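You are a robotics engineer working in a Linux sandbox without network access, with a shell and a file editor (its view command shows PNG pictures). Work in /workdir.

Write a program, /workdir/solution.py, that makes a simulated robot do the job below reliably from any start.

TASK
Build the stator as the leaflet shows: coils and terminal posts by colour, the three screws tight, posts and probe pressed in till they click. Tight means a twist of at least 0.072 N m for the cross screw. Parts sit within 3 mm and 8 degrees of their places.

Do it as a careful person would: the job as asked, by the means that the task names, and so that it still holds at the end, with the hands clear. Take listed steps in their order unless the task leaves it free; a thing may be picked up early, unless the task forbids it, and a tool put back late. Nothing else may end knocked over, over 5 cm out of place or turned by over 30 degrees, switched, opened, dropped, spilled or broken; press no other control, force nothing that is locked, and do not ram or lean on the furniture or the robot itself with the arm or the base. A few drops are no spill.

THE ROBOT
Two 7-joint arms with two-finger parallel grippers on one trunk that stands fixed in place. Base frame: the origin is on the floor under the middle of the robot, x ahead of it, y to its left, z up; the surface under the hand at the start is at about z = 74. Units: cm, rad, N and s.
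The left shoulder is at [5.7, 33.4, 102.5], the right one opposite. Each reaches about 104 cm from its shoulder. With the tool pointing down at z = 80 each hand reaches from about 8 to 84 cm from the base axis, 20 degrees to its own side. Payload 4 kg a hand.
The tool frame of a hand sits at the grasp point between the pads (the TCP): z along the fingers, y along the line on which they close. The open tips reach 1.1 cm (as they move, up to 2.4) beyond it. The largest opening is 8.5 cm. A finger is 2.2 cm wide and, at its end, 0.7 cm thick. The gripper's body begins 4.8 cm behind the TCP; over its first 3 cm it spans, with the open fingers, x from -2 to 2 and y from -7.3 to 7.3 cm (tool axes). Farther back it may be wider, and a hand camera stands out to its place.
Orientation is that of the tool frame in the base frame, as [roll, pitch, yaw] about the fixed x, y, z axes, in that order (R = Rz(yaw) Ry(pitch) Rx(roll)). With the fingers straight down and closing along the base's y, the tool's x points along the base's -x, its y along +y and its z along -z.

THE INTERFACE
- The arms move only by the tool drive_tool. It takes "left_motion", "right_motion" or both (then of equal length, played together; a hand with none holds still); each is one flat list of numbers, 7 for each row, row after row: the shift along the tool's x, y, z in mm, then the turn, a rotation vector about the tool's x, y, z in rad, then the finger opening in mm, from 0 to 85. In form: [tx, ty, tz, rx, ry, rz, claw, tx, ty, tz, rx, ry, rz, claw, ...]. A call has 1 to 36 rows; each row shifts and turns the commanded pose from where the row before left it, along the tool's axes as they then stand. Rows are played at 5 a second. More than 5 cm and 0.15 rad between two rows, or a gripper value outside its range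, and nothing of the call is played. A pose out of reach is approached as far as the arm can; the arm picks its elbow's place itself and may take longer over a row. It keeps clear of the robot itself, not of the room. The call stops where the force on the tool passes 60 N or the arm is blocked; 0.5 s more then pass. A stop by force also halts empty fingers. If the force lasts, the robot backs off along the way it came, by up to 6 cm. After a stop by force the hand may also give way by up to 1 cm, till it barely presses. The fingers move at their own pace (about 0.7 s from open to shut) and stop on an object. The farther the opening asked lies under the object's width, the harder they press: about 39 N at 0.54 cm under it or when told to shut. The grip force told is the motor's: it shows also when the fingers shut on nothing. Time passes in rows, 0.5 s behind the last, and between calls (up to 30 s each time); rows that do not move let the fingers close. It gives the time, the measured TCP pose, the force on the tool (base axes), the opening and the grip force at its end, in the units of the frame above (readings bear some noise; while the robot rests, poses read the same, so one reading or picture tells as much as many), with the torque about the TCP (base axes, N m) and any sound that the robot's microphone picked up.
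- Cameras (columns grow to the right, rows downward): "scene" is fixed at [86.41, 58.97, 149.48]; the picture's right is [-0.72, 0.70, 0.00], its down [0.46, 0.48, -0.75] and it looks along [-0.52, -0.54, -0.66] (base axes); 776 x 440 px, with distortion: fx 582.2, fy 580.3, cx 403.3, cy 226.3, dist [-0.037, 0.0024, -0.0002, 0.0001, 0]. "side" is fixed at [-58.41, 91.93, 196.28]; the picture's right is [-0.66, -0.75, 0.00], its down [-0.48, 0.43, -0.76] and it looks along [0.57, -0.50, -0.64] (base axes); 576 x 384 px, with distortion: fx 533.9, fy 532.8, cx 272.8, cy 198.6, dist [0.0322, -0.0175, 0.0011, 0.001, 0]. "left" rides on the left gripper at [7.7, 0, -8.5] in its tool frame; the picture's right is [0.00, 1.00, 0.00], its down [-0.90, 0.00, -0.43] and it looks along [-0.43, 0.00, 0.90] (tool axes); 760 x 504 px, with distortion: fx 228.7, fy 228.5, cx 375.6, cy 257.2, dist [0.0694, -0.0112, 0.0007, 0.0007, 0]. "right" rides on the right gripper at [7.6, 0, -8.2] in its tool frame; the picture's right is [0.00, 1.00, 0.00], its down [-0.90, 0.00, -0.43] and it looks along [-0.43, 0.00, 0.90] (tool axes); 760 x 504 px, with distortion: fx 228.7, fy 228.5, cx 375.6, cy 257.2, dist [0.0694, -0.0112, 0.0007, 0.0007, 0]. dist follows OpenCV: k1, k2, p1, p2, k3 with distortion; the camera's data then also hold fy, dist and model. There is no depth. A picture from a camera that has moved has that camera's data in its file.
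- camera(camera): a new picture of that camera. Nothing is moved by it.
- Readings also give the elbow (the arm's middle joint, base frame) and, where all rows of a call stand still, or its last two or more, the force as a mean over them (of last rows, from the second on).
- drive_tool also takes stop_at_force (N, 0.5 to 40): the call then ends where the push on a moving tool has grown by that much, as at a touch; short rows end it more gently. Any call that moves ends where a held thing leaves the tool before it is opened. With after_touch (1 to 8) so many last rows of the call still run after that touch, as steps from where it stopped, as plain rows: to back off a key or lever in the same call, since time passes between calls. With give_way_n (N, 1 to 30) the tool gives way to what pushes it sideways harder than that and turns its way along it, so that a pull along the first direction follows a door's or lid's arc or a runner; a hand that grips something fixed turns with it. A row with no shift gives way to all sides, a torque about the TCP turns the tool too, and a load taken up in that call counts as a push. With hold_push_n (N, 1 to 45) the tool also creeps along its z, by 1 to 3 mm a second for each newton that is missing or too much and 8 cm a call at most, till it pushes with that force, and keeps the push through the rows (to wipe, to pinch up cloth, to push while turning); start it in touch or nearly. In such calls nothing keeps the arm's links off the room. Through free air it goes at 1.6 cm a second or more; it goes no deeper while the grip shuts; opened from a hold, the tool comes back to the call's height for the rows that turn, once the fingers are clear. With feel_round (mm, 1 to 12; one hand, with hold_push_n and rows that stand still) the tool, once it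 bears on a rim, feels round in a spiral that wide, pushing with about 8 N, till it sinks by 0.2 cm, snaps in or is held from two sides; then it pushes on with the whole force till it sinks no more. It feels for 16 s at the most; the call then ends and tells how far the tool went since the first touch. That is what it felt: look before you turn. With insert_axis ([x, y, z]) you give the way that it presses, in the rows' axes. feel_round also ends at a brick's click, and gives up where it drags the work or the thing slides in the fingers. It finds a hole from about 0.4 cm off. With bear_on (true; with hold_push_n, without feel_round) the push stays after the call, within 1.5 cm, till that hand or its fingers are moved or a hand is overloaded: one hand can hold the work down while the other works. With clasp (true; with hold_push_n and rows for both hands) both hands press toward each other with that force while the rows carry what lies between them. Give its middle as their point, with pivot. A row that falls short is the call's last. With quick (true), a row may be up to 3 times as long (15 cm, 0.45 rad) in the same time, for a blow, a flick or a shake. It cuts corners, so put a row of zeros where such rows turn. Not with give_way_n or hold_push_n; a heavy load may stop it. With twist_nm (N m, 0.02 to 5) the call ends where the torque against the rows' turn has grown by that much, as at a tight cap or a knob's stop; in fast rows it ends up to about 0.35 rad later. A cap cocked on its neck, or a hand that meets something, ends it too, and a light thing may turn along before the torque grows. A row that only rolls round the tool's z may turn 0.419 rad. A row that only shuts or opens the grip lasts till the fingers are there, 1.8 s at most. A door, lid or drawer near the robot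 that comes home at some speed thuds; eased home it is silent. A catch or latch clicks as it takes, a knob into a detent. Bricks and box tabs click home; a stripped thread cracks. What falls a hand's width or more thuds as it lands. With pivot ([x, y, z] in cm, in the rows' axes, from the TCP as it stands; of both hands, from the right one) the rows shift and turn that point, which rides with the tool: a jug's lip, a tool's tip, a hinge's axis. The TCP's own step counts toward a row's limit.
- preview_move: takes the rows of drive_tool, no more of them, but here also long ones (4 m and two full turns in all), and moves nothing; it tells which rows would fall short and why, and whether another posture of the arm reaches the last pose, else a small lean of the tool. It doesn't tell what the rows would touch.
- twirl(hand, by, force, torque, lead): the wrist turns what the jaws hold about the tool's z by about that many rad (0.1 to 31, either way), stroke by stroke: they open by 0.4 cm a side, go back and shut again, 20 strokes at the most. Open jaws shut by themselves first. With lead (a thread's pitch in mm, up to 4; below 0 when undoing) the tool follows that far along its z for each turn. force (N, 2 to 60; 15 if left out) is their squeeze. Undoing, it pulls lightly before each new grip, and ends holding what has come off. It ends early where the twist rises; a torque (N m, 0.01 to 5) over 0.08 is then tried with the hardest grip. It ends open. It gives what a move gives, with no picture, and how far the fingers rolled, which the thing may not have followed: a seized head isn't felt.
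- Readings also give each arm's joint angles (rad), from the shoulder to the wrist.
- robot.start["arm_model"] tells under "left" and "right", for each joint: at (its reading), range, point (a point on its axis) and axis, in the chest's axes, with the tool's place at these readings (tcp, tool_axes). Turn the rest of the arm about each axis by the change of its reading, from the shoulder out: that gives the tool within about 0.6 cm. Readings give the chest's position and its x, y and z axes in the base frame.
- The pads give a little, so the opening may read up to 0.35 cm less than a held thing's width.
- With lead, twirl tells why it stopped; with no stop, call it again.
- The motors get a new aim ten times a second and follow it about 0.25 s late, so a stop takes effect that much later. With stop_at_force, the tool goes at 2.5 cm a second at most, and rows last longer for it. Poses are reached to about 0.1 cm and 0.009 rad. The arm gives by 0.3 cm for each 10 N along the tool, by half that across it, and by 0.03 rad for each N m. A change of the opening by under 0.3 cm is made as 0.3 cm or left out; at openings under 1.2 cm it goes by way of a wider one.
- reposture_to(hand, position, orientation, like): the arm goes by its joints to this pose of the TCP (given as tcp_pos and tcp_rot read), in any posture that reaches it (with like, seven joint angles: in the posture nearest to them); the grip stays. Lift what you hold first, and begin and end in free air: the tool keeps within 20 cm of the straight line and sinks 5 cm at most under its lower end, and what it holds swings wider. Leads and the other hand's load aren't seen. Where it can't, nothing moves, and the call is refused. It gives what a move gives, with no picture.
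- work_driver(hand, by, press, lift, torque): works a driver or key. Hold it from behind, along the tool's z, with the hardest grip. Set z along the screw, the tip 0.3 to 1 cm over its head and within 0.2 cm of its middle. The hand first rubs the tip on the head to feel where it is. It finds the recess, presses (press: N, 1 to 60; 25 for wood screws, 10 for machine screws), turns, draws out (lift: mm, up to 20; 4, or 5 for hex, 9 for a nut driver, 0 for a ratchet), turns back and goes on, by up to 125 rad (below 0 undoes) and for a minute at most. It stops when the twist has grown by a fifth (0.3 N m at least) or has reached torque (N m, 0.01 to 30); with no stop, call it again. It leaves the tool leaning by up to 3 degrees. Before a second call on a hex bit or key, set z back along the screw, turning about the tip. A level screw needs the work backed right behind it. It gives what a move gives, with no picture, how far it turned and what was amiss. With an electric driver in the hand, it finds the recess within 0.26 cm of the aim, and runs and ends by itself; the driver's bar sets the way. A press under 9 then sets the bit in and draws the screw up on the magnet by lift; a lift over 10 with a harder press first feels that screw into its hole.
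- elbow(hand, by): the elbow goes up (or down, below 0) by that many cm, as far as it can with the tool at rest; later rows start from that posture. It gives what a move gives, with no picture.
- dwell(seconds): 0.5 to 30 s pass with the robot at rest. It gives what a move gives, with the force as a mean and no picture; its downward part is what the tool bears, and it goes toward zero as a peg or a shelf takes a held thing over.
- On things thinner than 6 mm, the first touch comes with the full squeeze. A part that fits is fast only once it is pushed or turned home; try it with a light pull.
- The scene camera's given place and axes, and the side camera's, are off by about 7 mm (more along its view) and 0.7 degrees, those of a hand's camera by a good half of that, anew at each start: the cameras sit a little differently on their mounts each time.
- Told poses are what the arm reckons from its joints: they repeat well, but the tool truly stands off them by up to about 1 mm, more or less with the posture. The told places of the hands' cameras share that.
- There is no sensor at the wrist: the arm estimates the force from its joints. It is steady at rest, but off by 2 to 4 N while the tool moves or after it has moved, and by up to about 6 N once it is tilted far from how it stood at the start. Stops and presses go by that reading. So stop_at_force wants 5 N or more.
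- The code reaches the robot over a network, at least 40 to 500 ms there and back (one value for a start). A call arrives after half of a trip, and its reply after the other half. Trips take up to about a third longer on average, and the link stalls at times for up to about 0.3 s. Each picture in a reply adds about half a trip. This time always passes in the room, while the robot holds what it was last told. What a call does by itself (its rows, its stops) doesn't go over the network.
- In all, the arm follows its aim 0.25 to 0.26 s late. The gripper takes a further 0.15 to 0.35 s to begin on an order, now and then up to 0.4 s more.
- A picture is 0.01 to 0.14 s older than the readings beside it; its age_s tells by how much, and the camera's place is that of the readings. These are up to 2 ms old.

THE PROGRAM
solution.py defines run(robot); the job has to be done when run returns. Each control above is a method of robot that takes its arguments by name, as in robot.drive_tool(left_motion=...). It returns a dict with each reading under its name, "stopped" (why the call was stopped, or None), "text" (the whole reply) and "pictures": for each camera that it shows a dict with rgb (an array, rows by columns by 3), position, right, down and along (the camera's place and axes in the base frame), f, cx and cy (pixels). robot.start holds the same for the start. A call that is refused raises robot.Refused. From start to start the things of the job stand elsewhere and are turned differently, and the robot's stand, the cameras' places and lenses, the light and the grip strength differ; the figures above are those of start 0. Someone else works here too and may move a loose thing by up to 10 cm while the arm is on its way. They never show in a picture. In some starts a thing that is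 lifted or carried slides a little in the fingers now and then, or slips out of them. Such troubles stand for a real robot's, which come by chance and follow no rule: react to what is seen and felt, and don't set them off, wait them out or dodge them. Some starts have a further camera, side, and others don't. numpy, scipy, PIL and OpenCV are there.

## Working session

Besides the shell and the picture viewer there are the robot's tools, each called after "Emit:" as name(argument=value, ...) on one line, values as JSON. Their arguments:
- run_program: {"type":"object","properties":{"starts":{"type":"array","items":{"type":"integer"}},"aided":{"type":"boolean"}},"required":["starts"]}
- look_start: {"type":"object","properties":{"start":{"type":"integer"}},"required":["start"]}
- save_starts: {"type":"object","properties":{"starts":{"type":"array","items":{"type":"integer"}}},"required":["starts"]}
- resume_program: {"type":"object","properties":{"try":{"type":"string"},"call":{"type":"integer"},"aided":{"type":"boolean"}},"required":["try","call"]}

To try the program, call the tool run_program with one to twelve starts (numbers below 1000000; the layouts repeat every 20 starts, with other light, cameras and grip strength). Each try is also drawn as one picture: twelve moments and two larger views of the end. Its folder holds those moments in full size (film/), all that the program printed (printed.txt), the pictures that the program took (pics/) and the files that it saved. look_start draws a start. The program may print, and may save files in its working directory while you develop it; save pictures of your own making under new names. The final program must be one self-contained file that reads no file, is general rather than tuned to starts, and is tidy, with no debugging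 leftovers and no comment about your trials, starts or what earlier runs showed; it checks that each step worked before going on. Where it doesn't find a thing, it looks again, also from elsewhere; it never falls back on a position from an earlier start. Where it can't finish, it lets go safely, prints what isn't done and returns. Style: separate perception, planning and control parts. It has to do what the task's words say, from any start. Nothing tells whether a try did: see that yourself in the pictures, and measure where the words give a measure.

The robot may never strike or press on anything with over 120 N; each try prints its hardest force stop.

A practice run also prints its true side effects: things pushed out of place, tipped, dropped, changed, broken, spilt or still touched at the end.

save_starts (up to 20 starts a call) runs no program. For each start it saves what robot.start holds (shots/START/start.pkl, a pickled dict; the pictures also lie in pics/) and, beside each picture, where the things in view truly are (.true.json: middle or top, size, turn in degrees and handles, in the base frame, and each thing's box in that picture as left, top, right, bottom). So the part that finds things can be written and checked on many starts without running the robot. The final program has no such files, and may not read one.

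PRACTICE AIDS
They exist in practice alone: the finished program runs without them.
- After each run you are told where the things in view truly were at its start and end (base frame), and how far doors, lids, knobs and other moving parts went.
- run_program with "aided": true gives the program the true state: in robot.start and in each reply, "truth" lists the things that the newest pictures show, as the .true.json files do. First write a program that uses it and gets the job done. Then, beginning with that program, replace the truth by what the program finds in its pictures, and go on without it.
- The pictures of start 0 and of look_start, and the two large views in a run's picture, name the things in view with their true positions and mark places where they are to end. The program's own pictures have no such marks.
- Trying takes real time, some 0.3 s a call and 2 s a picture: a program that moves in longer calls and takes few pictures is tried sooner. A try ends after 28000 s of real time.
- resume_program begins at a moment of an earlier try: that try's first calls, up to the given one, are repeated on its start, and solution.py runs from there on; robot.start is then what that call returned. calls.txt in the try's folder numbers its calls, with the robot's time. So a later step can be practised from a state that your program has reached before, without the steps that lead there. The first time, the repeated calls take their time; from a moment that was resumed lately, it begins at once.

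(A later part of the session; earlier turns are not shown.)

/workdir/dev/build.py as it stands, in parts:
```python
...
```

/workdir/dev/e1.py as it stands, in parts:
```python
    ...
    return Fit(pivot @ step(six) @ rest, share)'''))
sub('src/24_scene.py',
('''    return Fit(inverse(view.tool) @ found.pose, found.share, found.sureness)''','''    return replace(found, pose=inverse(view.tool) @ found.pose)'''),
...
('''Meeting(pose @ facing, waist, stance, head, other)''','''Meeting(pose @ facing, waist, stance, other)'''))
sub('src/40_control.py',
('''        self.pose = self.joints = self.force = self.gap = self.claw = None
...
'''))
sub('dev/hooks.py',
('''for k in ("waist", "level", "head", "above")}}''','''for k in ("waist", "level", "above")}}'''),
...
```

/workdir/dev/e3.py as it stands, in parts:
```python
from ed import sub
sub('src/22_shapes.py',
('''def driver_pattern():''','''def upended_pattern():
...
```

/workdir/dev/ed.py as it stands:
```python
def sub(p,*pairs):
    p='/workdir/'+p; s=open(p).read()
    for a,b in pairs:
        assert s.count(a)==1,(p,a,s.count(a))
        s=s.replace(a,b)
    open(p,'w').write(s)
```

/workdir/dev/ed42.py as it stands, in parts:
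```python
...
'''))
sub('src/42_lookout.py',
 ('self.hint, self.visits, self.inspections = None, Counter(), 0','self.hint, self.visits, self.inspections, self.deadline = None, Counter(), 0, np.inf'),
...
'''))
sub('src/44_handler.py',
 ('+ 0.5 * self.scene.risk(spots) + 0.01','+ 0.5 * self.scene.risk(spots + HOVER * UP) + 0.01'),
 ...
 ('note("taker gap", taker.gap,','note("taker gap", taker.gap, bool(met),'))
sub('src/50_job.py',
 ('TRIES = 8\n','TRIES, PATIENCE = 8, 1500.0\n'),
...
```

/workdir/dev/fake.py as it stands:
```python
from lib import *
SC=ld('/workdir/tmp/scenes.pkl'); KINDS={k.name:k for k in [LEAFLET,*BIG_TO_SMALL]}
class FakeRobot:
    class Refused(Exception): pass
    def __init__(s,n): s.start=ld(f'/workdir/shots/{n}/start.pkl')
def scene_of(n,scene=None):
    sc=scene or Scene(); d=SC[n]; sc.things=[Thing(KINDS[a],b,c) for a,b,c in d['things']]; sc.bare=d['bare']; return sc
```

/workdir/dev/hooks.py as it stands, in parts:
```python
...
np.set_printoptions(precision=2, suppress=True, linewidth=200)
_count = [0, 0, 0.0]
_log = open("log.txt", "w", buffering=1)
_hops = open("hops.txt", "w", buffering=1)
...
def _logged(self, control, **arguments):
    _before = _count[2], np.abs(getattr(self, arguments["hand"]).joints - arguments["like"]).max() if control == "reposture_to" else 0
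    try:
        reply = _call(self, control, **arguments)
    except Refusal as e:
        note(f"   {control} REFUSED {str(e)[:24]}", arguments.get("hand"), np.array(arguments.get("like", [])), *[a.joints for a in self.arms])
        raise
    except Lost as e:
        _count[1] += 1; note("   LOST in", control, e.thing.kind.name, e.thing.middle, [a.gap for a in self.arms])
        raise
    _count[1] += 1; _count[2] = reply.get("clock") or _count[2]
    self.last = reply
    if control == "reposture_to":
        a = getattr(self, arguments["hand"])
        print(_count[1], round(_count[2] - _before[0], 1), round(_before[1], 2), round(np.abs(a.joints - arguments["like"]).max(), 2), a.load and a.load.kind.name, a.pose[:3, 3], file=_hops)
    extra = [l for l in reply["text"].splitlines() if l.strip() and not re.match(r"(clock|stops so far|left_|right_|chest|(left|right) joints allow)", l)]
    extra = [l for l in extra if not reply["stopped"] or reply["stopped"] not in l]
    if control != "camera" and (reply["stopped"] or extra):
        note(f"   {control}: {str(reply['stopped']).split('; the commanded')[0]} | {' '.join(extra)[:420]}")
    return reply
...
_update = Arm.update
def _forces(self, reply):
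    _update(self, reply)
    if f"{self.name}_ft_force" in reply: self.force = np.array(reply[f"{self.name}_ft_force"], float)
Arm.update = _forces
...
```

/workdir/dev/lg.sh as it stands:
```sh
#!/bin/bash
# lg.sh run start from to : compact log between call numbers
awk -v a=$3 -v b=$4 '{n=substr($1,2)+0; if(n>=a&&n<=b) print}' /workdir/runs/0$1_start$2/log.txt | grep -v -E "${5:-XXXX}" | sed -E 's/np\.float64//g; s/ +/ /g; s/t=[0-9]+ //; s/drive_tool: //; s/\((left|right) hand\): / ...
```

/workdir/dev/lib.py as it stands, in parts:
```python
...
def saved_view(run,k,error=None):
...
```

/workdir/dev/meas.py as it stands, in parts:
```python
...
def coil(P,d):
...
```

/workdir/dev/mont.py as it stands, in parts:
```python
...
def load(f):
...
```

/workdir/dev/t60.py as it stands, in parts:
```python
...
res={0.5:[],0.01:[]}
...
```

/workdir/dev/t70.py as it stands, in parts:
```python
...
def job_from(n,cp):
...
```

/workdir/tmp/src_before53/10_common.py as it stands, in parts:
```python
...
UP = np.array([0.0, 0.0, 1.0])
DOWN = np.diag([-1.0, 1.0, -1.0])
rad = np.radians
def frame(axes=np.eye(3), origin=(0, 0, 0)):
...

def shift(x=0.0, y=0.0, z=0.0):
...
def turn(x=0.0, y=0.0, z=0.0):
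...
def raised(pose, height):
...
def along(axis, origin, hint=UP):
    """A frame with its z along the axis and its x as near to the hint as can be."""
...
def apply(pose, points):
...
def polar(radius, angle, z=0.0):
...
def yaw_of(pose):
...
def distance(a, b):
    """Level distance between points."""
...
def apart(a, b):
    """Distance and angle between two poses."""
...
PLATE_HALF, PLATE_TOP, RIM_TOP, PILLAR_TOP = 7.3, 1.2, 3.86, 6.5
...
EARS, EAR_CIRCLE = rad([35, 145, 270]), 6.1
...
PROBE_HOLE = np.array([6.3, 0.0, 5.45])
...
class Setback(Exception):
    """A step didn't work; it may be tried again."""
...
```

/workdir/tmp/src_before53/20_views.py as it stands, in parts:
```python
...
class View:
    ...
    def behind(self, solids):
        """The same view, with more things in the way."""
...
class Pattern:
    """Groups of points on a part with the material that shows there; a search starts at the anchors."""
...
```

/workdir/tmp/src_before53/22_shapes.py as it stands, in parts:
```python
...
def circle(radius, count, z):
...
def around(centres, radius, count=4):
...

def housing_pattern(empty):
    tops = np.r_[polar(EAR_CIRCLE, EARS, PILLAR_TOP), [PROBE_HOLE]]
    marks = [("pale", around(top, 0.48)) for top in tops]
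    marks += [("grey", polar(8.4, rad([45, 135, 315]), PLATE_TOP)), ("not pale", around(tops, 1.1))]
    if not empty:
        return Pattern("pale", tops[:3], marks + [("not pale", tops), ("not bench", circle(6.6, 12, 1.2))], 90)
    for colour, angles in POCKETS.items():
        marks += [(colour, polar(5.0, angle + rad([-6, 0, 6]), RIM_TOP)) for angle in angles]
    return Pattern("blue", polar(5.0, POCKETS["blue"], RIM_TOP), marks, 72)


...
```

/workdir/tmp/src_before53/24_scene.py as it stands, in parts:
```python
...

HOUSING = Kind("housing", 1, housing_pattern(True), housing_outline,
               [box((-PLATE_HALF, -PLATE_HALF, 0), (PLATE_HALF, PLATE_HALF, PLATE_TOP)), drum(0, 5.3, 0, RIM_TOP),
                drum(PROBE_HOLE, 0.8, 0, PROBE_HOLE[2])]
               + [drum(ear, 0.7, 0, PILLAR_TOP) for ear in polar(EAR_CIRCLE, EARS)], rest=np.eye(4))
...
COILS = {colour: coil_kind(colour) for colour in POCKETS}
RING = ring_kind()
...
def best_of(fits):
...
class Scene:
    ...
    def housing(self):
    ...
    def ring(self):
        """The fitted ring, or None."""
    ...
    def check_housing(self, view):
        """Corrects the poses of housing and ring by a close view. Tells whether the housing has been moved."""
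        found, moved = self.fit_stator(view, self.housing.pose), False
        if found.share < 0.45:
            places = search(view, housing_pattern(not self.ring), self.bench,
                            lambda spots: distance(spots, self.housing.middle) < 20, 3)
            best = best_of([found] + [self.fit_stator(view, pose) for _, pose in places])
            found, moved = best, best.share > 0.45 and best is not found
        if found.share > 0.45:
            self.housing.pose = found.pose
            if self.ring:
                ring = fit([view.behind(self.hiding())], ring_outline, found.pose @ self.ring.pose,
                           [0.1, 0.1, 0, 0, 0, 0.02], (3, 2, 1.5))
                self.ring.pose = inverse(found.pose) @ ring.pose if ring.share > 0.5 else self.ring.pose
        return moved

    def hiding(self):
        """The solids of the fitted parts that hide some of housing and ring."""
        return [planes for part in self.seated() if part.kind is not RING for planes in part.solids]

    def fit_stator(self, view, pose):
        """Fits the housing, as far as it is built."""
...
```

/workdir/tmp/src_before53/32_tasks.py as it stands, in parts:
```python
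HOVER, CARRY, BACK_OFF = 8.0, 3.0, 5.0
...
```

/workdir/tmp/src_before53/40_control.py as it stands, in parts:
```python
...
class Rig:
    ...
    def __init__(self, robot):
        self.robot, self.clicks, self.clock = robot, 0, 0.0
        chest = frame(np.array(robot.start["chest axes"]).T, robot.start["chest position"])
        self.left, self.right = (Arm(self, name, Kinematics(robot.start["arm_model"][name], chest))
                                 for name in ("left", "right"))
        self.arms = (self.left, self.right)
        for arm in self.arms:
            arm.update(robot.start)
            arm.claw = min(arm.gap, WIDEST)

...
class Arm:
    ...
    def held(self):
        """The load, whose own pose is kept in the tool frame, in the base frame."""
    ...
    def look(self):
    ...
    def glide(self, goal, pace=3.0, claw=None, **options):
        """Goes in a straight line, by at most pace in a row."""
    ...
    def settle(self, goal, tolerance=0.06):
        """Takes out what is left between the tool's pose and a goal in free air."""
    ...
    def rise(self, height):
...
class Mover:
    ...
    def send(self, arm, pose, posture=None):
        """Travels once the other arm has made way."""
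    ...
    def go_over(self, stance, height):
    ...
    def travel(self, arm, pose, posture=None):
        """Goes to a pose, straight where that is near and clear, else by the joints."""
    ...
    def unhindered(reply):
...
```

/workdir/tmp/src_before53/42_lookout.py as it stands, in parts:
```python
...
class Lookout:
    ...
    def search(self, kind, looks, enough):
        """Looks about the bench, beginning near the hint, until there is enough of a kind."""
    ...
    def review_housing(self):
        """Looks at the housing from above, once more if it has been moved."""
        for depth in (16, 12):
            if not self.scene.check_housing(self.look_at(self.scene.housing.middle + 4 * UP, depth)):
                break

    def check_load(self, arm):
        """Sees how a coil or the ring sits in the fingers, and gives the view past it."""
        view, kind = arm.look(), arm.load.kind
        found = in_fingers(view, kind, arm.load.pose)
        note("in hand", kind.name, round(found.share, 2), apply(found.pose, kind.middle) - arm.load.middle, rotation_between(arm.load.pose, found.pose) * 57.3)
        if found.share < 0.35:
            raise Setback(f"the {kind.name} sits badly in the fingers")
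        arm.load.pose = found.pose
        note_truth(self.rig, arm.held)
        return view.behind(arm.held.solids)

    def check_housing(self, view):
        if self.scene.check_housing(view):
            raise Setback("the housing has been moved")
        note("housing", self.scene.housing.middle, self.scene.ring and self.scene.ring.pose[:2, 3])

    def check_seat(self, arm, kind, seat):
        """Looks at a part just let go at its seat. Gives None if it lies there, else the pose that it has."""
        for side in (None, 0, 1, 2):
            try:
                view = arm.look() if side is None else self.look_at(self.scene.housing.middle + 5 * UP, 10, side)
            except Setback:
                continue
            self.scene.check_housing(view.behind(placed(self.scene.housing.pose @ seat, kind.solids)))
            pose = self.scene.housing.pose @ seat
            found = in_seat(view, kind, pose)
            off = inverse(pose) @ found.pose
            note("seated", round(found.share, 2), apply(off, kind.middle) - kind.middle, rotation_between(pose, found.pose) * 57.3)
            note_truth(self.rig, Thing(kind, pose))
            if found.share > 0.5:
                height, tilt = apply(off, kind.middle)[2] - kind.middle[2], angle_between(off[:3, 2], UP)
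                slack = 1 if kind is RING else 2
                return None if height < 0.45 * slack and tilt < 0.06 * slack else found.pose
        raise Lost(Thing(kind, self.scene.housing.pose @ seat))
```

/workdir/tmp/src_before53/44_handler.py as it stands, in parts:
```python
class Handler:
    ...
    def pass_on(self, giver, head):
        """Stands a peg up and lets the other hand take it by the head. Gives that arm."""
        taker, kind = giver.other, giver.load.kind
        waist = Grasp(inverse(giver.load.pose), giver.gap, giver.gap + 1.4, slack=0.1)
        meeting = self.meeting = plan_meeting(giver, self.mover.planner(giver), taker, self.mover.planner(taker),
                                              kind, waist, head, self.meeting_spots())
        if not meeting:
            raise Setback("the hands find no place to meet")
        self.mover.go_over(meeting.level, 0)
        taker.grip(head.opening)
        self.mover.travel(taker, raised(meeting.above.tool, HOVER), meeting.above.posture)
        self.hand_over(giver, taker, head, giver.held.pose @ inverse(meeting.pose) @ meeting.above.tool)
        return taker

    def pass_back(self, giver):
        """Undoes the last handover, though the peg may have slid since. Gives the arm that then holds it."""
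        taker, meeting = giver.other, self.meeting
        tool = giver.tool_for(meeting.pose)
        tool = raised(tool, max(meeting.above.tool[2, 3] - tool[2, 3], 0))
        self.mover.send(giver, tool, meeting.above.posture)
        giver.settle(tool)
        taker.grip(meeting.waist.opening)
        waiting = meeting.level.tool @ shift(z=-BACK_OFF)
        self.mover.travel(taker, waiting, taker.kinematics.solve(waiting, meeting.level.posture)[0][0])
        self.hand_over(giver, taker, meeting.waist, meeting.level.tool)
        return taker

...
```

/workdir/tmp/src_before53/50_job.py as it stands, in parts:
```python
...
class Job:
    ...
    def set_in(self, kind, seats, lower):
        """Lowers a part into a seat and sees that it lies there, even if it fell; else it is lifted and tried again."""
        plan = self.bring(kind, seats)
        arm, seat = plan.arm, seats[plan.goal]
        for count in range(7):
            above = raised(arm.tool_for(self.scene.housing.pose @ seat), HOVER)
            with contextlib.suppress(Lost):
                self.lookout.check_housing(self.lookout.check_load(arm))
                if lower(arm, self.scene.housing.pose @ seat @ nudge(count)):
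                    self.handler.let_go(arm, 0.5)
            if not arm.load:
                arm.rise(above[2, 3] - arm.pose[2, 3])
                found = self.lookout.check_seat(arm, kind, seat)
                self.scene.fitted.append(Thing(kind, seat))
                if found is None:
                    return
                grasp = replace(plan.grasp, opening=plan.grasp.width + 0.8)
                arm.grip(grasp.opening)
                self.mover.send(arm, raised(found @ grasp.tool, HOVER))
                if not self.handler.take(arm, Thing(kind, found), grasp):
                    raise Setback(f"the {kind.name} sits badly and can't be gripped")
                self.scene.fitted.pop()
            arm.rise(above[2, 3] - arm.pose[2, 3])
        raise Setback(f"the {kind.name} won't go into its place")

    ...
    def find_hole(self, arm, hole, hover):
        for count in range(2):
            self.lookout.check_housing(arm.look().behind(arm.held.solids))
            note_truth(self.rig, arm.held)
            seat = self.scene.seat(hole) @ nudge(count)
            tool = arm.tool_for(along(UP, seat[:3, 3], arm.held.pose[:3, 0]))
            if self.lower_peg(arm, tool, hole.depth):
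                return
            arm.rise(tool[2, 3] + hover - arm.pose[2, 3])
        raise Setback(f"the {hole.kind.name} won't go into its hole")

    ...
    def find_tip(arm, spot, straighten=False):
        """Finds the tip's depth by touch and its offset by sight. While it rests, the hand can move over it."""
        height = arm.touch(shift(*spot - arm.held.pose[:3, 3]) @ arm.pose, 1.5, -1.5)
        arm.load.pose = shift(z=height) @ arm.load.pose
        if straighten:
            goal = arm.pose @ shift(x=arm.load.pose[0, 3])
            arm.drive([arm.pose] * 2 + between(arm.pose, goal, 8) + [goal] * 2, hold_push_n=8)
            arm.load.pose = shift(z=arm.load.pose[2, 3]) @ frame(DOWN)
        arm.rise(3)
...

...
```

```bash
cd /workdir/dev; cat > ed54.py <<'EOF'
from ed import sub
sub('src/44_handler.py',
("""        self.mover.send(giver, tool, meeting.above.posture)
        giver.settle(tool)
""","""        self.mover.go_over(replace(meeting.above, tool=tool), HOVER)
        self.mover.unhindered(giver.glide(tool, 1.0, stop_at_force=9))
        giver.settle(tool)
"""),
("""        self.mover.travel(taker, raised(meeting.above.tool, HOVER), meeting.above.posture)
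""","""        self.mover.travel(taker, raised(meeting.above.tool, HOVER), meeting.above.posture)
"""))
sub('src/50_job.py',
("arm.load.pose = shift(z=arm.load.pose[2, 3]) @ frame(DOWN)","arm.load.pose = along(-UP, arm.load.pose[2, 3] * UP, arm.load.pose[:3, 0])"),
("""                self.lookout.check_housing(self.lookout.check_load(arm))
""","""                view = arm.look()
                self.lookout.check_load(arm, view)
                self.lookout.check_housing(arm, view)
"""),
("""            self.lookout.check_housing(arm.look().behind(arm.held.solids))
            note_truth""","""            self.lookout.check_housing(arm, arm.look())
            note_truth"""),
("""        self.lookout.check_housing(arm.look().behind(arm.held.solids))
        tool =""","""        self.lookout.check_housing(arm, arm.look())
        tool ="""))
sub('src/42_lookout.py',
('''        """Looks at the housing from above, once more if it has been moved."""
        for depth in (16, 12):
            if not self.scene.check_housing(''','''        """Looks at the housing from above, and again until it is where it is thought to be."""
        for depth in (16, 24, 14):
            if self.scene.check_housing('''),
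('''    def check_load(self, arm):
        """Sees how a coil or the ring sits in the fingers, and gives the view past it."""
        view, kind = arm.look(), arm.load.kind
''','''    def check_load(self, arm, view):
        """Sees how a coil or the ring sits in the fingers."""
        kind = arm.load.kind
'''),
('''        return view.behind(arm.held.solids)

    def check_housing(self, view):
        if self.scene.check_housing(view):
            raise Setback("the housing has been moved")
''','''
    def check_housing(self, arm, view):
        """Checks the housing's place in a view past an arm's load. If it isn't there, the arm looks from higher up."""
        if not self.scene.check_housing(view.behind(arm.held.solids)):
            arm.rise(HOVER)
            self.scene.check_housing(arm.look().behind(arm.held.solids))
            raise Setback("the housing has been moved")
'''))
sub('src/24_scene.py',
('''Tells whether the housing has been moved."""
        found, moved = self.fit_stator(view, self.housing.pose), False
        if found.share < 0.45:
            places = search(view, housing_pattern(not self.ring), self.bench,
                            lambda spots: distance(spots, self.housing.middle) < 20, 3)
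            best = best_of([found] + [self.fit_stator(view, pose) for _, pose in places])
            found, moved = best, best.share > 0.45 and best is not found
''','''Tells whether the housing is where it was."""
        before = self.housing.pose
        found = self.fit_stator(view, before)
        if found.share < 0.45:
            kind, height = (RING, PILLAR_TOP) if self.ring else (HOUSING, 0)
            places = search(view, kind.pattern, self.bench + height,
                            lambda spots: distance(spots, before[:3, 3]) < 25, 3)
            found = best_of([found] + [self.fit_stator(view, raised(pose, -height)) for _, pose in places])
'''),
("        return moved\n","        return found.share > 0.3 and np.less(apart(before, self.housing.pose), (1.0, 0.15)).all()\n"),
("housing_pattern(True)","housing_pattern()"))
sub('src/22_shapes.py',
("def housing_pattern(empty):","def housing_pattern():"),
('''    if not empty:
        return Pattern("pale", tops[:3], marks + [("not pale", tops), ("not bench", circle(6.6, 12, 1.2))], 90)
''',''))
sub('dev/hooks.py',
('''e.thing.middle, [a.gap for a in self.arms])''','''e.thing.middle, [a.gap for a in self.arms], "|", _seen[0]["stopped"], "|", " ".join(l for l in _seen[0]["text"].splitlines() if "heard" in l))'''),
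('''    _update(self, reply)
''','''    _update(self, reply); _seen[0] = reply
'''),
('''_count = [0, 0, 0.0]
''','''_count = [0, 0, 0.0]; _seen = [None]
'''))
EOF
python ed54.py; cat > t84.py <<'EOF'
from t70 import *
run='/workdir/runs/053_start72'
for k in (84,85,91):
    job=job_from(72,run+'/cp_646.pkl'); v=saved_view(run,k); t=time.time()
    print(k,job.scene.check_housing(v),job.scene.housing.pose[:3,3],np.degrees(yaw_of(job.scene.housing.pose)),job.scene.check_housing(v),round(time.time()-t,1))
# pretend the housing was elsewhere, at all stages
import re
rng=np.random.default_rng(0)
for s in (66,69,73,76):
    run=f'/workdir/runs/053_start{s}'
    cps=sorted(int(f.split('_')[-1][:-4]) for f in glob.glob(run+'/cp_*.pkl')); res=[]
    for line in open(run+'/log.txt'):
        m=re.match(r'\[(\d+) t=\d+ v(\d+)\] (housing)',line)
        if not m: continue
        call,k=int(m[1]),int(m[2]); cp=max(c for c in cps if c<=call)
        job=job_from(s,f'{run}/cp_{cp}.pkl'); v=saved_view(run,k); sc=job.scene
        true=sc.housing.pose; sc.housing.pose=shift(*polar(rng.uniform(1,10),rng.uniform(0,6.3)))@true@turn(z=rng.uniform(-.5,.5))
        st=sc.check_housing(v); d,a=apart(true,sc.housing.pose)
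        res.append('S' if st else '.' if d<.3 and a<.03 else f'({len(sc.fitted)}:{d:.1f},{a:.2f})')
    print(s,''.join(res))
EOF
OMP_NUM_THREADS=1 timeout 550 python t84.py 2>&1
```

```text
84 False [51.613 15.161 74.087] 34.1405880840327 True 0.4
85 False [51.633 15.156 74.09 ] 34.152968829600965 True 0.3
91 False [51.597 15.179 73.975] 34.175409019861426 True 0.3
66 ..(2:6.5,0.04)..(4:2.6,0.04)................
69 .....S(6:4.7,0.21)..........
73 .....(4:8.3,0.21)(6:4.7,0.13)..(9:4.7,0.46).........
76 ......(6:5.7,0.48)(7:6.1,0.27)..............(13:2.6,0.30)
```

```bash
cd /workdir/dev; cat > t84.py <<'EOF'
from t70 import *
import re
rng=np.random.default_rng(1)
for s in (66,69,73,76,70,75):
    run=f'/workdir/runs/053_start{s}'
    cps=sorted(int(f.split('_')[-1][:-4]) for f in glob.glob(run+'/cp_*.pkl')); res=[]
    for line in open(run+'/log.txt'):
        m=re.match(r'\[(\d+) t=\d+ v(\d+)\] (housing|seated)',line)
        if not m: continue
        call,k=int(m[1]),int(m[2]); cp=max(c for c in cps if c<=call)
        job=job_from(s,f'{run}/cp_{cp}.pkl'); v=saved_view(run,k); sc=job.scene
        true=sc.housing.pose; sc.housing.pose=p0=shift(*polar(rng.uniform(.3,4),rng.uniform(0,6.3)))@true@turn(z=rng.uniform(-.3,.3))
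        sh=sc.fit_stator(v,p0).share
        st=sc.check_housing(v); d,a=apart(true,sc.housing.pose)
        res.append(('s' if st else '.') if d<.3 and a<.03 else f'({"STAYED " if st else ""}{m[3][0]}{len(sc.fitted)}:{d:.1f},{a:.2f},sh{sh:.2f})')
    print(s,''.join(res))
EOF
OMP_NUM_THREADS=1 timeout 550 python t84.py 2>&1
```

```text
66 ...s(h2:1.5,0.12,sh0.09)....(s4:1.3,0.28,sh0.13)(h4:2.2,0.07,sh0.16)(s6:3.2,0.25,sh0.20)s................
69 s.ss.....(s4:2.9,0.07,sh0.12)(h4:1.9,0.03,sh0.12)(STAYED s6:2.5,0.14,sh0.20)(h6:1.7,0.08,sh0.23)s..........
73 .........(s4:4.0,0.21,sh0.11)(h4:2.5,0.08,sh0.09)(s6:1.6,0.28,sh0.14)(h6:2.0,0.01,sh0.07)s..(h9:1.4,0.15,sh0.13)s.s......
76 .........(s4:3.4,0.24,sh0.10).s(h6:3.5,0.25,sh0.10).(h7:0.7,0.24,sh0.15).........s....(h13:1.7,0.08,sh0.09)
70 .........(s4:0.9,0.07,sh0.16).(s6:3.4,0.20,sh0.08)(h6:3.3,0.10,sh0.09)s.....s.....(h10:2.7,0.13,sh0.13)........s......
75 ...s.....s.(s6:0.4,0.17,sh0.28)s..(h8:3.7,0.22,sh0.10).s......(h10:0.8,0.02,sh0.16).....
```

```bash
cd /workdir/dev; grep -n -A26 "^class Pattern" ../src/20_views.py; grep -n -A22 "^def agreement" ../src/20_views.py; cat > t85.py <<'EOF'
from t70 import *
import re
def pat2():
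    tops = np.r_[polar(EAR_CIRCLE, EARS, PILLAR_TOP), [PROBE_HOLE]]
    marks = [("pale", around(top, 0.48)) for top in tops]
    marks += [("grey", polar(8.4, rad([45, 135, 315]), PLATE_TOP)), ("not pale", around(tops, 1.1))]
    return Pattern("pale", tops[:3], marks + [("not pale", tops), ("not bench", circle(6.6, 12, 1.2))], 90)
def pat3(sc):
    coils=[p for p in sc.fitted if p.kind in COILS.values()]
    marks=[(m,apply(p.pose,pts)) for p in coils for m,pts in p.kind.pattern.marks[:3]]
    tops = np.r_[polar(EAR_CIRCLE, EARS, PILLAR_TOP), [PROBE_HOLE]]
    marks += [("pale", around(top, 0.48)) for top in tops]
    marks += [("grey", polar(8.4, rad([45, 135, 315]), PLATE_TOP))]
    last=[p for p in coils if p.kind is coils[0].kind]
    return Pattern(coils[0].kind.pattern.anchor,np.concatenate([apply(p.pose,p.kind.pattern.anchors) for p in last]),marks,72)
tot=Counter()
for s in (66,69,73,76,70,75):
    run=f'/workdir/runs/053_start{s}'
    cps=sorted(int(f.split('_')[-1][:-4]) for f in glob.glob(run+'/cp_*.pkl')); res=[]
    for line in open(run+'/log.txt'):
        m=re.match(r'\[(\d+) t=\d+ v(\d+)\] (housing|seated)',line)
        if not m: continue
        call,k=int(m[1]),int(m[2]); cp=max(c for c in cps if c<=call)
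        job=job_from(s,f'{run}/cp_{cp}.pkl'); v=saved_view(run,k); sc=job.scene
        if sc.ring or not sc.fitted: continue
        true=sc.housing.pose; r=''
        for j,p in enumerate((HOUSING.pattern,pat2(),pat3(sc))):
            places=search(v,p,sc.bench,lambda spots: distance(spots,true[:3,3])<25,3)
            f=best_of([sc.fit_stator(v,q) for _,q in places]) if places else None
            ok=f is not None and f.share>.45 and apart(f.pose,true)[0]<.3 and apart(f.pose,true)[1]<.03
            r+='.' if ok else 'W' if f is not None and f.share>.45 else 'x'; tot[j,r[-1]]+=1
        res.append(f'{m[3][0]}{len(sc.fitted)}{r}')
    print(s,' '.join(res))
print(sorted(tot.items()))
EOF
OMP_NUM_THREADS=1 timeout 550 python t85.py 2>&1
```

```text
182:class Pattern:
183-    """Groups of points on a part with the material that shows there; a search starts at the anchors."""
184-    anchor: str
185-    anchors: np.ndarray
186-    marks: list
187-    yaws: int = 36
188-
189-    @property
190-    def size(self):
191-        return max(np.abs(points[:, :2]).max() for _, points in self.marks)
192-
193-
194-def agreement(views, pattern, places, floor):
195-    """How well a pattern fits at each place (x, y, yaw) on a floor, from 0 to 1."""
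196-    cos, sin = np.cos(places[:, 2:]), np.sin(places[:, 2:])
197-    logs = []
198-    for material, points in pattern.marks:
199-        x, y, z = np.transpose(points)
200-        spots = np.stack(np.broadcast_arrays(
201-            places[:, :1] + cos * x - sin * y, places[:, 1:2] + sin * x + cos * y, floor + z), -1)
202-        seen = matched = 0
203-        for view in views:
204-            pixels = view.project(spots)
205-            clear = 1.0 * view.sample(view.clear, pixels) * ((pixels > 0) & (pixels < view.size)).all(-1)
206-            seen, matched = seen + clear, matched + clear * view.shows(material, pixels)
207-        values = (matched + 0.3 * np.maximum(1 - seen, 0)) / np.maximum(seen, 1)
208-        logs.append(np.log(0.04 + 0.96 * values.mean(1)))
194:def agreement(views, pattern, places, floor):
195-    """How well a pattern fits at each place (x, y, yaw) on a floor, from 0 to 1."""
196-    cos, sin = np.cos(places[:, 2:]), np.sin(places[:, 2:])
197-    logs = []
198-    for material, points in pattern.marks:
199-        x, y, z = np.transpose(points)
200-        spots = np.stack(np.broadcast_arrays(
201-            places[:, :1] + cos * x - sin * y, places[:, 1:2] + sin * x + cos * y, floor + z), -1)
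202-        seen = matched = 0
203-        for view in views:
204-            pixels = view.project(spots)
205-            clear = 1.0 * view.sample(view.clear, pixels) * ((pixels > 0) & (pixels < view.size)).all(-1)
206-            seen, matched = seen + clear, matched + clear * view.shows(material, pixels)
207-        values = (matched + 0.3 * np.maximum(1 - seen, 0)) / np.maximum(seen, 1)
208-        logs.append(np.log(0.04 + 0.96 * values.mean(1)))
209-    return np.exp(np.mean(logs, 0))
210-
211-
212-def climb(views, pattern, place, floor, stride=0.4):
213-    """The best place near a given one, with its agreement."""
214-    moves = np.array(list(itertools.product((0, -1, 1), repeat=3)), float)
215-    moves[:, 2] /= pattern.size
216-    while True:
66 s2... h2x.. s2... h2.x. s4... h4.x. s4x.. h4x.. s6xx. h6.x.
69 s2... h2... s2... h2... s4... h4... s4x.. h4x.. s6x.. h6x..
73 s2... h2.x. s2... h2... s4... h4... s4x.. h4x.. s6x.. h6xx.
76 s2... h2.x. s2... h2.x. s4... h4... s4x.. h4... s6... h6x..
70 s2... h2... s2... h2.x. s4... h4.x. s4x.. h4... s6x.. h6xx.
75 s2... h2... s2... h2.x. s4... h4... s4... h4... s6x.. h6...
[((0, '.'), 42), ((0, 'x'), 18), ((1, '.'), 48), ((1, 'x'), 12), ((2, '.'), 60)]
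```

```bash
cd /workdir/dev; cat > ed55.py <<'EOF'
from ed import sub
sub('src/24_scene.py',
('''            kind, height = (RING, PILLAR_TOP) if self.ring else (HOUSING, 0)
            places = search(view, kind.pattern, self.bench + height,
                            lambda spots: distance(spots, before[:3, 3]) < 25, 3)
            found = best_of([found] + [self.fit_stator(view, raised(pose, -height)) for _, pose in places])
''','''            places = search(view, self.stator_pattern(), self.bench,
                            lambda spots: distance(spots, before[:3, 3]) < 25, 3)
            found = best_of([found] + [self.fit_stator(view, pose) for _, pose in places])
'''),
('''    def hiding(self):
''','''    def stator_pattern(self):
        """The colours of the topmost fitted parts, with the housing's probe socket and plate."""
        parts = [self.ring] if self.ring else self.fitted
        if not parts:
            return HOUSING.pattern
        first = parts[0].kind.pattern
        anchors = [apply(part.pose, first.anchors) for part in parts if part.kind.pattern is first]
        marks = [(material, apply(part.pose, points)) for part in parts
                 for material, points in part.kind.pattern.marks[:3]]
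        return Pattern(first.anchor, np.concatenate(anchors), marks + HOUSING.pattern.marks[3:5], 72)

    def hiding(self):
'''))
EOF
python ed55.py; OMP_NUM_THREADS=1 timeout 550 python t84.py 2>&1
```

```text
66 ...s..(STAYED h2:1.1,0.15,sh0.17).(STAYED h4:3.9,0.02,sh0.11)(s4:1.3,0.28,sh0.13)..s..(h8:2.2,0.15,sh0.13).............
69 s.ss..(STAYED h2:1.6,0.18,sh0.22).....(h6:1.7,0.08,sh0.23)s.(STAYED h8:3.9,0.17,sh0.10)....(h10:3.1,0.21,sh0.13)...
73 ....(STAYED h2:1.6,0.07,sh0.08).....(h4:2.5,0.08,sh0.09)..s.(h8:3.5,0.06,sh0.10)(h9:1.4,0.15,sh0.13)s.s..(h10:3.0,0.22,sh0.07)...
76 ...........s..(h7:0.7,0.24,sh0.15)...(h10:0.4,0.28,sh0.15)....(h10:3.9,0.20,sh0.16)s....(h13:1.7,0.08,sh0.09)
70 ......(STAYED h2:2.2,0.02,sh0.14).(STAYED h4:3.7,0.12,sh0.11)....s.(h8:1.1,0.03,sh0.10)...s.....(h10:2.7,0.13,sh0.13)........s...(h11:2.4,0.22,sh0.09)..
75 ...s.....s..s.(h7:1.1,0.17,sh0.21)(h8:3.7,0.22,sh0.10).s......(h10:0.8,0.02,sh0.16).....
```

```bash
cd /workdir/dev; cat > ed56.py <<'EOF'
from ed import sub
sub('src/24_scene.py',
('''        """The colours of the topmost fitted parts, with the housing's probe socket and plate."""
        parts = [self.ring] if self.ring else self.fitted
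        if not parts:
            return HOUSING.pattern
        first = parts[0].kind.pattern
        anchors = [apply(part.pose, first.anchors) for part in parts if part.kind.pattern is first]
        marks = [(material, apply(part.pose, points)) for part in parts
                 for material, points in part.kind.pattern.marks[:3]]
        return Pattern(first.anchor, np.concatenate(anchors), marks + HOUSING.pattern.marks[3:5], 72)
''','''        """The looks of the housing as far as it is built: empty, with the coils' caps, or under the ring."""
        if not self.fitted:
            return HOUSING.pattern
        if self.ring:
            return replace(RING.pattern, anchors=apply(self.ring.pose, RING.pattern.anchors),
                           marks=RING.pattern.placed(self.ring.pose))
        first = self.fitted[0]
        caps = [mark for coil in self.fitted for mark in coil.kind.pattern.placed(coil.pose)[:3]]
        anchors = np.concatenate([apply(coil.pose, coil.kind.pattern.anchors) for coil in self.fitted[:2]])
        return Pattern(first.kind.pattern.anchor, anchors, caps + HOUSING.pattern.marks[:5], 72)
'''),
('''        found = self.fit_stator(view, before)
        if found.share < 0.45:''','''        found = there = self.fit_stator(view, before)
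        if there.share < 0.45:'''),
("best_of([found] + [self.fit_stator(view, pose) for _, pose in places])","best_of([there] + [self.fit_stator(view, pose) for _, pose in places])"),
("return found.share > 0.3 and np.less","return there.share > 0.3 and np.less"))
sub('src/20_views.py',
('''        return max(np.abs(points[:, :2]).max() for _, points in self.marks)
''','''        return max(np.abs(points[:, :2]).max() for _, points in self.marks)

    def placed(self, pose):
        """The marks of a part that has a pose."""
        return [(material, apply(pose, points)) for material, points in self.marks]
'''))
sub('src/24_scene.py',
('''        first = self.fitted[0]
        caps''','''        caps'''),
("return Pattern(first.kind.pattern.anchor, anchors,","return Pattern(self.fitted[0].kind.pattern.anchor, anchors,"))
EOF
python ed56.py; OMP_NUM_THREADS=1 timeout 550 python t84.py 2>&1
```

```text
66 ...s........s................
69 ..s.....................
73 ................(h9:1.4,0.15,sh0.13)s.s......
76 ..............(h7:0.7,0.24,sh0.15).........s....(h13:1.7,0.08,sh0.09)
70 .........................(h10:2.7,0.13,sh0.13)...............
75 ...............(h8:3.7,0.22,sh0.10)........(h10:0.8,0.02,sh0.16).....
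```

```bash
cd /workdir/dev; OMP_NUM_THREADS=1 timeout 550 python dry.py 6 7 2>&1 | tail -8 | cut -c1-250; cd ..; python dev/build.py dev cp=runs/053_start72/cp_646.pkl
```

```text
    ~~~~^^
  File "/workdir/src/50_job.py", line 87, in fit_coils
    self.set_in(COILS[colour], free, self.lower_coil)
    ~~~~~~~~~~~^^^^^^^^^^^^^^^^^^^^^^^^^^^^^^^^^^^^^^
  File "/workdir/src/50_job.py", line 114, in set_in
    self.lookout.check_load(arm, view)
    ~~~~~~~~~~~~~~~~~~~~~~~^^^^^^^^^^^
TypeError: <lambda>() takes 2 positional arguments but 3 were given
3140 lines
```

```bash
cd /workdir/dev; cat dry.py | cut -c1-220; grep -n "check_load\|check_housing" fake.py dry.py | cut -c1-200
```

```text
"""Kinematic dry run of the whole job on surveyed layouts (no pictures, no physics): dry.py layouts..."""
from fake import *
import lib
LOG=[]
def _note(*a):
    if a[0] in ('pick','SETBACK','put down','aim','SETBACK in recovery'): LOG.append(a)
lib.note=_note; lib.note_truth=lambda *a:None
class Kin(FakeRobot):
    def __init__(s,n):
        super().__init__(n); s.t=0
    def bind(s,rig): s.rig=rig; s.state={a.name:[a.pose.copy(),a.joints.copy(),a.gap] for a in rig.arms}
    def reply(s,**k):
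        r=dict(stopped=None,text='',**k)
        for n,(p,q,g) in s.state.items():
            with warnings.catch_warnings():
                warnings.simplefilter('ignore'); e=Rotation.from_matrix(p[:3,:3]).as_euler('xyz')
            r.update({n+'_tcp_pos':p[:3,3],n+'_tcp_rot':e,n+'_joint angles':q,n+'_ft_force':[0,0,0],n+'_finger_gap':g})
        return r
    def drive_tool(s,left_motion=None,right_motion=None,**o):
        n='left' if left_motion else 'right'; st=s.state[n]; arm=getattr(s.rig,n)
        for row in np.reshape(left_motion or right_motion,(-1,7)):
            assert np.linalg.norm(row[:3])<=50 and np.linalg.norm(row[3:6])<=.15
            st[0]=st[0]@shift(*row[:3]/10)@turn(*row[3:6]); q,ok=arm.kinematics.solve(st[0],st[1],8); st[1]=q[0]; s.t+=.2
            if not ok[0]: LOG.append(('SHORT',n,st[0][:3,3].round()))
        if not arm.load: st[2]=row[6]/10
        s.t+=.7
        if 'give_way_n' in o: s.rig.clicks+=1
        return s.reply()
    def reposture_to(s,hand,position,orientation,like):
        st=s.state[hand]; s.t+=1.1+2.8*np.abs(st[1]-like).max(); st[0]=frame(Rotation.from_euler('xyz',orientation).as_matrix(),position); st[1]=np.array(like); return s.reply()
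    def work_driver(s,**k): s.t+=80; r=s.reply(turned=20); r['stopped']='twist'; return r
def close_on(self,g): w=g.width; self.claw=max(w-.8,0); self.gap=self.rig.robot.state[self.name][2]=w; return True
def touch(self,tool,first,last,up=None): self.glide(tool,1.0); self.rig.robot.t+=4; return 0.0
Arm.close_on=close_on; Arm.touch=touch
Arm.force=0
class V:
    def behind(s,x): return s
Arm.look=lambda s:V()
Lookout.confirm=lambda s,v,t:True; Lookout.check_load=lambda s,a:None; lib.Job.lower_peg=staticmethod(lambda a,t,d:(a.glide(t),True)[1]); Lookout.check_housing=lambda s,v:None; Lookout.check_seat=lambda s,*a:None; Lookou
def follow(s,t): s.scene.things.append(Thing(t.kind,upright(*t.middle[:2],74,1.0)@t.kind.rest))
Lookout.find_head=Lookout.find; Lookout.follow=follow; Lookout.search=lambda *a:None
lib.bit_in_view=lambda v,p:Fit(p,1)
def dry(n,change=None):
    LOG.clear(); t=time.time(); r=Kin(n); job=Job(r); r.bind(job.rig); scene_of(n,job.scene)
    if change: change(job.scene)
    for a in job.rig.arms: a.grip(2.0); job.mover.park(a)
    steps=job.steps()[1:]; lib.TRIES=2
    while steps and job.attempt(*steps[0]): steps.pop(0)
    out=[]
    for a in LOG:
        if a[0]=='pick': out.append(a[1].replace(' coil','C').replace(' post','P').replace('screwdriver','DRV')[-4:].strip()+a[2][0].upper())
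        elif a[0]=='put down': out.append('(down)')
        elif a[0]=='aim': out.append(f'<{a[3]:.0f}>')
        else: out.append(str(a))
    print(n,f'sim {r.t:.0f} cpu {time.time()-t:.0f}','LEFT '+steps[0][0] if steps else 'ok',' '.join(out)[:700],flush=True)
if __name__=='__main__':
    for n in sys.argv[1:]: dry(int(n))
dry.py:39:Lookout.confirm=lambda s,v,t:True; Lookout.check_load=lambda s,a:None; lib.Job.lower_peg=staticmethod(lambda a,t,d:(a.glide(t),True)[1]); Lookout.check_housing=lambda s,v:None; Lookout.check
```

```bash
cd /workdir/dev; sed -i 's/Lookout.check_load=lambda s,a:None/Lookout.check_load=lambda s,a,v:None/; s/Lookout.check_housing=lambda s,v:None/Lookout.check_housing=lambda s,a,v:None/' dry.py; OMP_NUM_THREADS=1 timeout 550 python dry.py 6 7 12 16 2>&1 | tail -8 | cut -c1-250; cd ..; python dev/build.py dev cp=runs/053_start72/cp_646.pkl
```

```text
6 sim 1286 cpu 39 ok redCL redCL lowCL lowCL lueCL lueCL ringL crewR crewR (down) crewR crewR DRVR <6> <6> <0> (down) luePR redPR lowPR robeR
7 sim 1272 cpu 47 ok redCL redCL lowCL lowCL lueCL lueCL ringL crewR crewL crewL DRVR <0> <0> <0> (down) luePR redPR (down) redPR lowPR robeR
12 sim 1221 cpu 43 ok redCL redCL lowCL lowCL lueCL lueCL ringL crewR crewR crewR DRVR <0> <0> <0> (down) luePR redPR lowPR robeR
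16 sim 1417 cpu 61 ok redCL redCR lowCR lowCL (down) lowCR lueCR lueCL ringL crewL crewR crewR DRVR (down) DRVL <6> <8> <0> (down) luePR redPR lowPR robeR DRVR (down)
3140 lines
```

Emit:
resume_program(try="053_start72", call=646)

```text
start 72: the program ran to its end; ended at 2172 s after 8 calls; force stops 0; side effects: none; picture: runs/054_start72/film.png
truly, at the start (base frame, cm): stator housing middle [50.3, 2.5, 77.3], turned -11.0 degrees; red stator coil middle [46.3, 15.2, 77.1], turned -17.0 degrees; yellow stator coil middle [49.3, 33.0, 77.1], turned 30.0 degrees; blue stator coil middle [49.7, 22.3, 77.1], turned -177.0 degrees; red stator coil middle [68.6, 33.9, 77.1], turned 44.0 degrees; yellow stator coil middle [61.1, 22.1, 77.1], turned -142.0 degrees; blue stator coil middle [40.1, 23.3, 77.1], turned -113.0 degrees; connection ring middle [45.1, -22.1, 74.9], turned 173.0 degrees; cross screw middle [57.6, -9.2, 74.3], turned -86.0 degrees; cross screw middle [57.0, -14.5, 74.3], turned -77.0 degrees; cross screw middle [57.5, -23.4, 74.3], turned -128.0 degrees; red terminal post middle [63.0, -26.6, 76.1], turned -90.0 degrees; yellow terminal post middle [52.1, -44.4, 74.7], turned -154.0 degrees; blue terminal post middle [77.8, -25.0, 74.7], turned 25.0 degrees; temperature probe middle [69.1, -37.6, 74.7], turned 33.0 degrees; cross screwdriver middle [44.9, -35.3, 75.5], turned -4.0 degrees
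truly, at the end (base frame, cm): stator housing middle [56.8, 9.5, 77.3], turned -14.0 degrees; red stator coil middle [59.9, 8.7, 78.4], turned -17.0 degrees; yellow stator coil middle [59.0, 11.9, 78.4], turned 47.0 degrees; blue stator coil middle [55.8, 12.6, 78.4], turned 106.0 degrees; red stator coil middle [53.6, 10.3, 78.4], turned 166.0 degrees; yellow stator coil middle [54.5, 7.2, 78.4], turned -135.0 degrees; blue stator coil middle [57.6, 6.4, 78.4], turned -76.0 degrees; connection ring middle [56.5, 8.6, 81.5], turned -14.0 degrees; cross screw middle [62.5, 11.7, 80.7], turned 13.0 degrees; cross screw middle [52.7, 14.1, 80.7], turned -111.0 degrees; cross screw middle [55.3, 3.6, 80.7], turned -124.0 degrees; red terminal post middle [63.0, -26.6, 76.1], turned -90.0 degrees; yellow terminal post middle [52.1, -44.4, 74.7], turned -154.0 degrees; blue terminal post middle [77.8, -25.0, 74.7], turned 25.0 degrees; temperature probe middle [69.1, -37.6, 74.7], turned 33.0 degrees; cross screwdriver middle [45.9, -35.6, 75.2], turned -9.0 degrees
blue post: no blue post is to be had
Not done: blue post, red post, yellow post, probe, putting the screwdriver back
```

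```bash
cd /workdir/dev; python - <<'EOF'
from ed import sub
sub('src/40_control.py',("robot, 0, 0.0","robot, 0, robot.start[\"clock\"]"))
EOF
python -c "
import pickle; print(pickle.load(open('/workdir/shots/0/start.pkl','rb'))['clock'])"; cd ..; python dev/build.py dev cp=runs/053_start72/cp_646.pkl
```

```text
0.0
3140 lines
```

Emit:
resume_program(try="053_start72", call=646)

```text
start 72: the program ran to its end; ended at 2618 s after 202 calls; force stops 0; side effects: none; picture: runs/055_start72/film.png
truly, at the start (base frame, cm): stator housing middle [50.3, 2.5, 77.3], turned -11.0 degrees; red stator coil middle [46.3, 15.2, 77.1], turned -17.0 degrees; yellow stator coil middle [49.3, 33.0, 77.1], turned 30.0 degrees; blue stator coil middle [49.7, 22.3, 77.1], turned -177.0 degrees; red stator coil middle [68.6, 33.9, 77.1], turned 44.0 degrees; yellow stator coil middle [61.1, 22.1, 77.1], turned -142.0 degrees; blue stator coil middle [40.1, 23.3, 77.1], turned -113.0 degrees; connection ring middle [45.1, -22.1, 74.9], turned 173.0 degrees; cross screw middle [57.6, -9.2, 74.3], turned -86.0 degrees; cross screw middle [57.0, -14.5, 74.3], turned -77.0 degrees; cross screw middle [57.5, -23.4, 74.3], turned -128.0 degrees; red terminal post middle [63.0, -26.6, 76.1], turned -90.0 degrees; yellow terminal post middle [52.1, -44.4, 74.7], turned -154.0 degrees; blue terminal post middle [77.8, -25.0, 74.7], turned 25.0 degrees; temperature probe middle [69.1, -37.6, 74.7], turned 33.0 degrees; cross screwdriver middle [44.9, -35.3, 75.5], turned -4.0 degrees
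truly, at the end (base frame, cm): stator housing middle [51.8, 15.1, 77.3], turned 29.0 degrees; red stator coil middle [54.6, 16.7, 78.4], turned 26.0 degrees; yellow stator coil middle [52.0, 18.3, 78.4], turned 89.0 degrees; blue stator coil middle [49.0, 16.8, 78.4], turned 148.0 degrees; red stator coil middle [49.0, 13.5, 78.4], turned -152.0 degrees; yellow stator coil middle [51.7, 11.9, 78.4], turned -92.0 degrees; blue stator coil middle [54.6, 13.4, 78.4], turned -34.0 degrees; connection ring middle [52.2, 14.3, 81.5], turned 28.0 degrees; cross screw middle [54.5, 20.6, 80.7], turned 56.0 degrees; cross screw middle [54.7, 9.8, 80.7], turned -81.0 degrees; red terminal post middle [49.5, 11.3, 83.2], turned -50.0 degrees; yellow terminal post middle [56.2, 14.9, 83.2], turned -124.0 degrees; blue terminal post middle [49.7, 19.0, 83.2], turned -167.0 degrees; temperature probe middle [57.3, 18.2, 79.8], turned -48.0 degrees; cross screwdriver middle [45.9, -35.6, 75.2], turned -9.0 degrees
blue post: the housing has been moved
The stator is built.
```

```bash
cd /workdir; grep -l "housing has been moved" runs/*/log.txt runs/*/printed.txt 2>/dev/null | head; W=170 dev/lg.sh 55 72 640 720 "changed by as much" | head -40; cat runs/055_start72/hops.txt | head -12; ls runs/053_start72/film runs/054_start72/film; sed -n '622,647p' runs/053_start72/calls.txt | tr '\n' ';'; awk '$1>=618 && $1<=646' runs/053_start72/hops.txt
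```

```text
runs/055_start72/log.txt
runs/055_start72/printed.txt
[648 v1] lead 0.14417454922361073 [0.91 0.42 0. ]
[651 v2] pick blue post right [ 77.89 -25.04 74.71] 0.85 [0.01 0. 0.5 0.58] 0
[656 v2] gripped True -0.05 0.48 [-2.5 -0.7 0. ]
[665 v2] taker gap 1.4 False [-1.1 1.5 0.5] [11.5 -7.2 0.2]
[672 v4] SETBACK blue post the housing has been moved
[677 v4] put down 0.0 [50.02 -9.03 75.74]
[682 v5] searched blue post [ 54. -14. 74.02] [(array([44.62, -9.03, 74.71]), (0.86))]
[686 v7] lead 0.027724880028634158 [-0.14 0.99 0. ]
[688 v8] lead 0.1100309069879456 [-0.15 0.99 0. ]
[692 v9] pick blue post right [44.67 -9.18 74.69] 0.87 [0.17 0.01 0.5 0.5 ] 0
[699 v9] gripped True -0.06 0.48 [-2.1 -1.5 -0.7]
[710 v9] taker gap 1.36 False [-0.7 -1.5 1.3] [0.9 1.2 1.5]
[717 v10] housing [51.82 15.27 73.98] [-0.07 -0.01]
[720 v10] inserted [-0.02 -0.08 0.19] [-1.1 -1.6 1.9]
647 5.1 1.35 0.01 None [ 73.92 -25.43  86.65]
658 3.2 0.12 0.04 blue post [ 75.95 -33.96  79.39]
659 1.6 0.27 0.02 blue post [ 73.09 -18.14  80.  ]
660 6.3 1.48 0.08 blue post [59.33 19.28 82.81]
662 5.4 1.24 0.03 None [58.   21.95 95.16]
668 5.4 1.65 0.06 None [ 33.93 -47.03 105.02]
669 2.3 0.27 0.01 blue post [51.14  7.03 89.31]
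674 2.7 0.41 0.04 blue post [51.14 -8.97 80.66]
675 2.5 0.56 0.03 blue post [49.74 -8.43 80.65]
681 6.0 1.66 0.01 None [ 52.04 -10.6   92.04]
683 3.9 0.76 0.01 None [48.38 17.26 94.09]
685 8.1 2.12 0.01 None [ 42.65 -12.5   86.75]
runs/053_start72/film:
00_0s.png
01_99s.png
02_145s.png
03_243s.png
04_388s.png
05_536s.png
06_840s.png
07_1123s.png
08_1447s.png
09_1894s.png
10_2252s.png
11_2648s.png

runs/054_start72/film:
00_0s.png
01_58s.png
02_145s.png
03_214s.png
04_308s.png
05_431s.png
06_663s.png
07_931s.png
08_1207s.png
09_1447s.png
10_1894s.png
11_2172s.png
622 2090.3 s work_driver;623 2098.1 s work_driver;624 2099.3 s drive_tool;625 2105.8 s reposture_to;626 2106.8 s drive_tool;627 2107.7 s drive_tool;628 2109.0 s drive_tool;629 2115.2 s reposture_to;630 2116.1 s drive_tool;631 2118.8 s drive_tool;632 2119.8 s drive_tool;633 2122.0 s drive_tool;634 2124.3 s drive_tool;635 2126.2 s drive_tool;636 2128.0 s reposture_to;637 2130.9 s reposture_to;638 2138.6 s reposture_to;639 2141.1 s reposture_to;640 2143.1 s reposture_to;641 2144.5 s drive_tool;642 2147.5 s drive_tool;643 2149.2 s drive_tool;644 2150.5 s drive_tool;645 2151.8 s drive_tool;646 2153.1 s drive_tool;647 2158.5 s reposture_to;625 6.5 0.82 1.14 screwdriver [64.06 22.01 94.21]
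629 6.2 1.76 0.01 None [64.   15.94 90.81]
636 1.8 0.22 0.01 None [ 59.07  26.21 105.67]
637 2.9 0.79 0.04 None [ 33.96  46.99 105.05]
638 7.7 1.19 0.02 screwdriver [ 66.74 -10.48  84.06]
639 2.5 0.55 0.01 screwdriver [ 47.95 -18.94  79.17]
640 2.0 0.41 0.01 screwdriver [ 44.18 -35.34  79.22]
```

```bash
cd /workdir; python dev/build.py dev; rm -rf tmp/src_before56; cp -r src tmp/src_before56
```

```text
3139 lines
```

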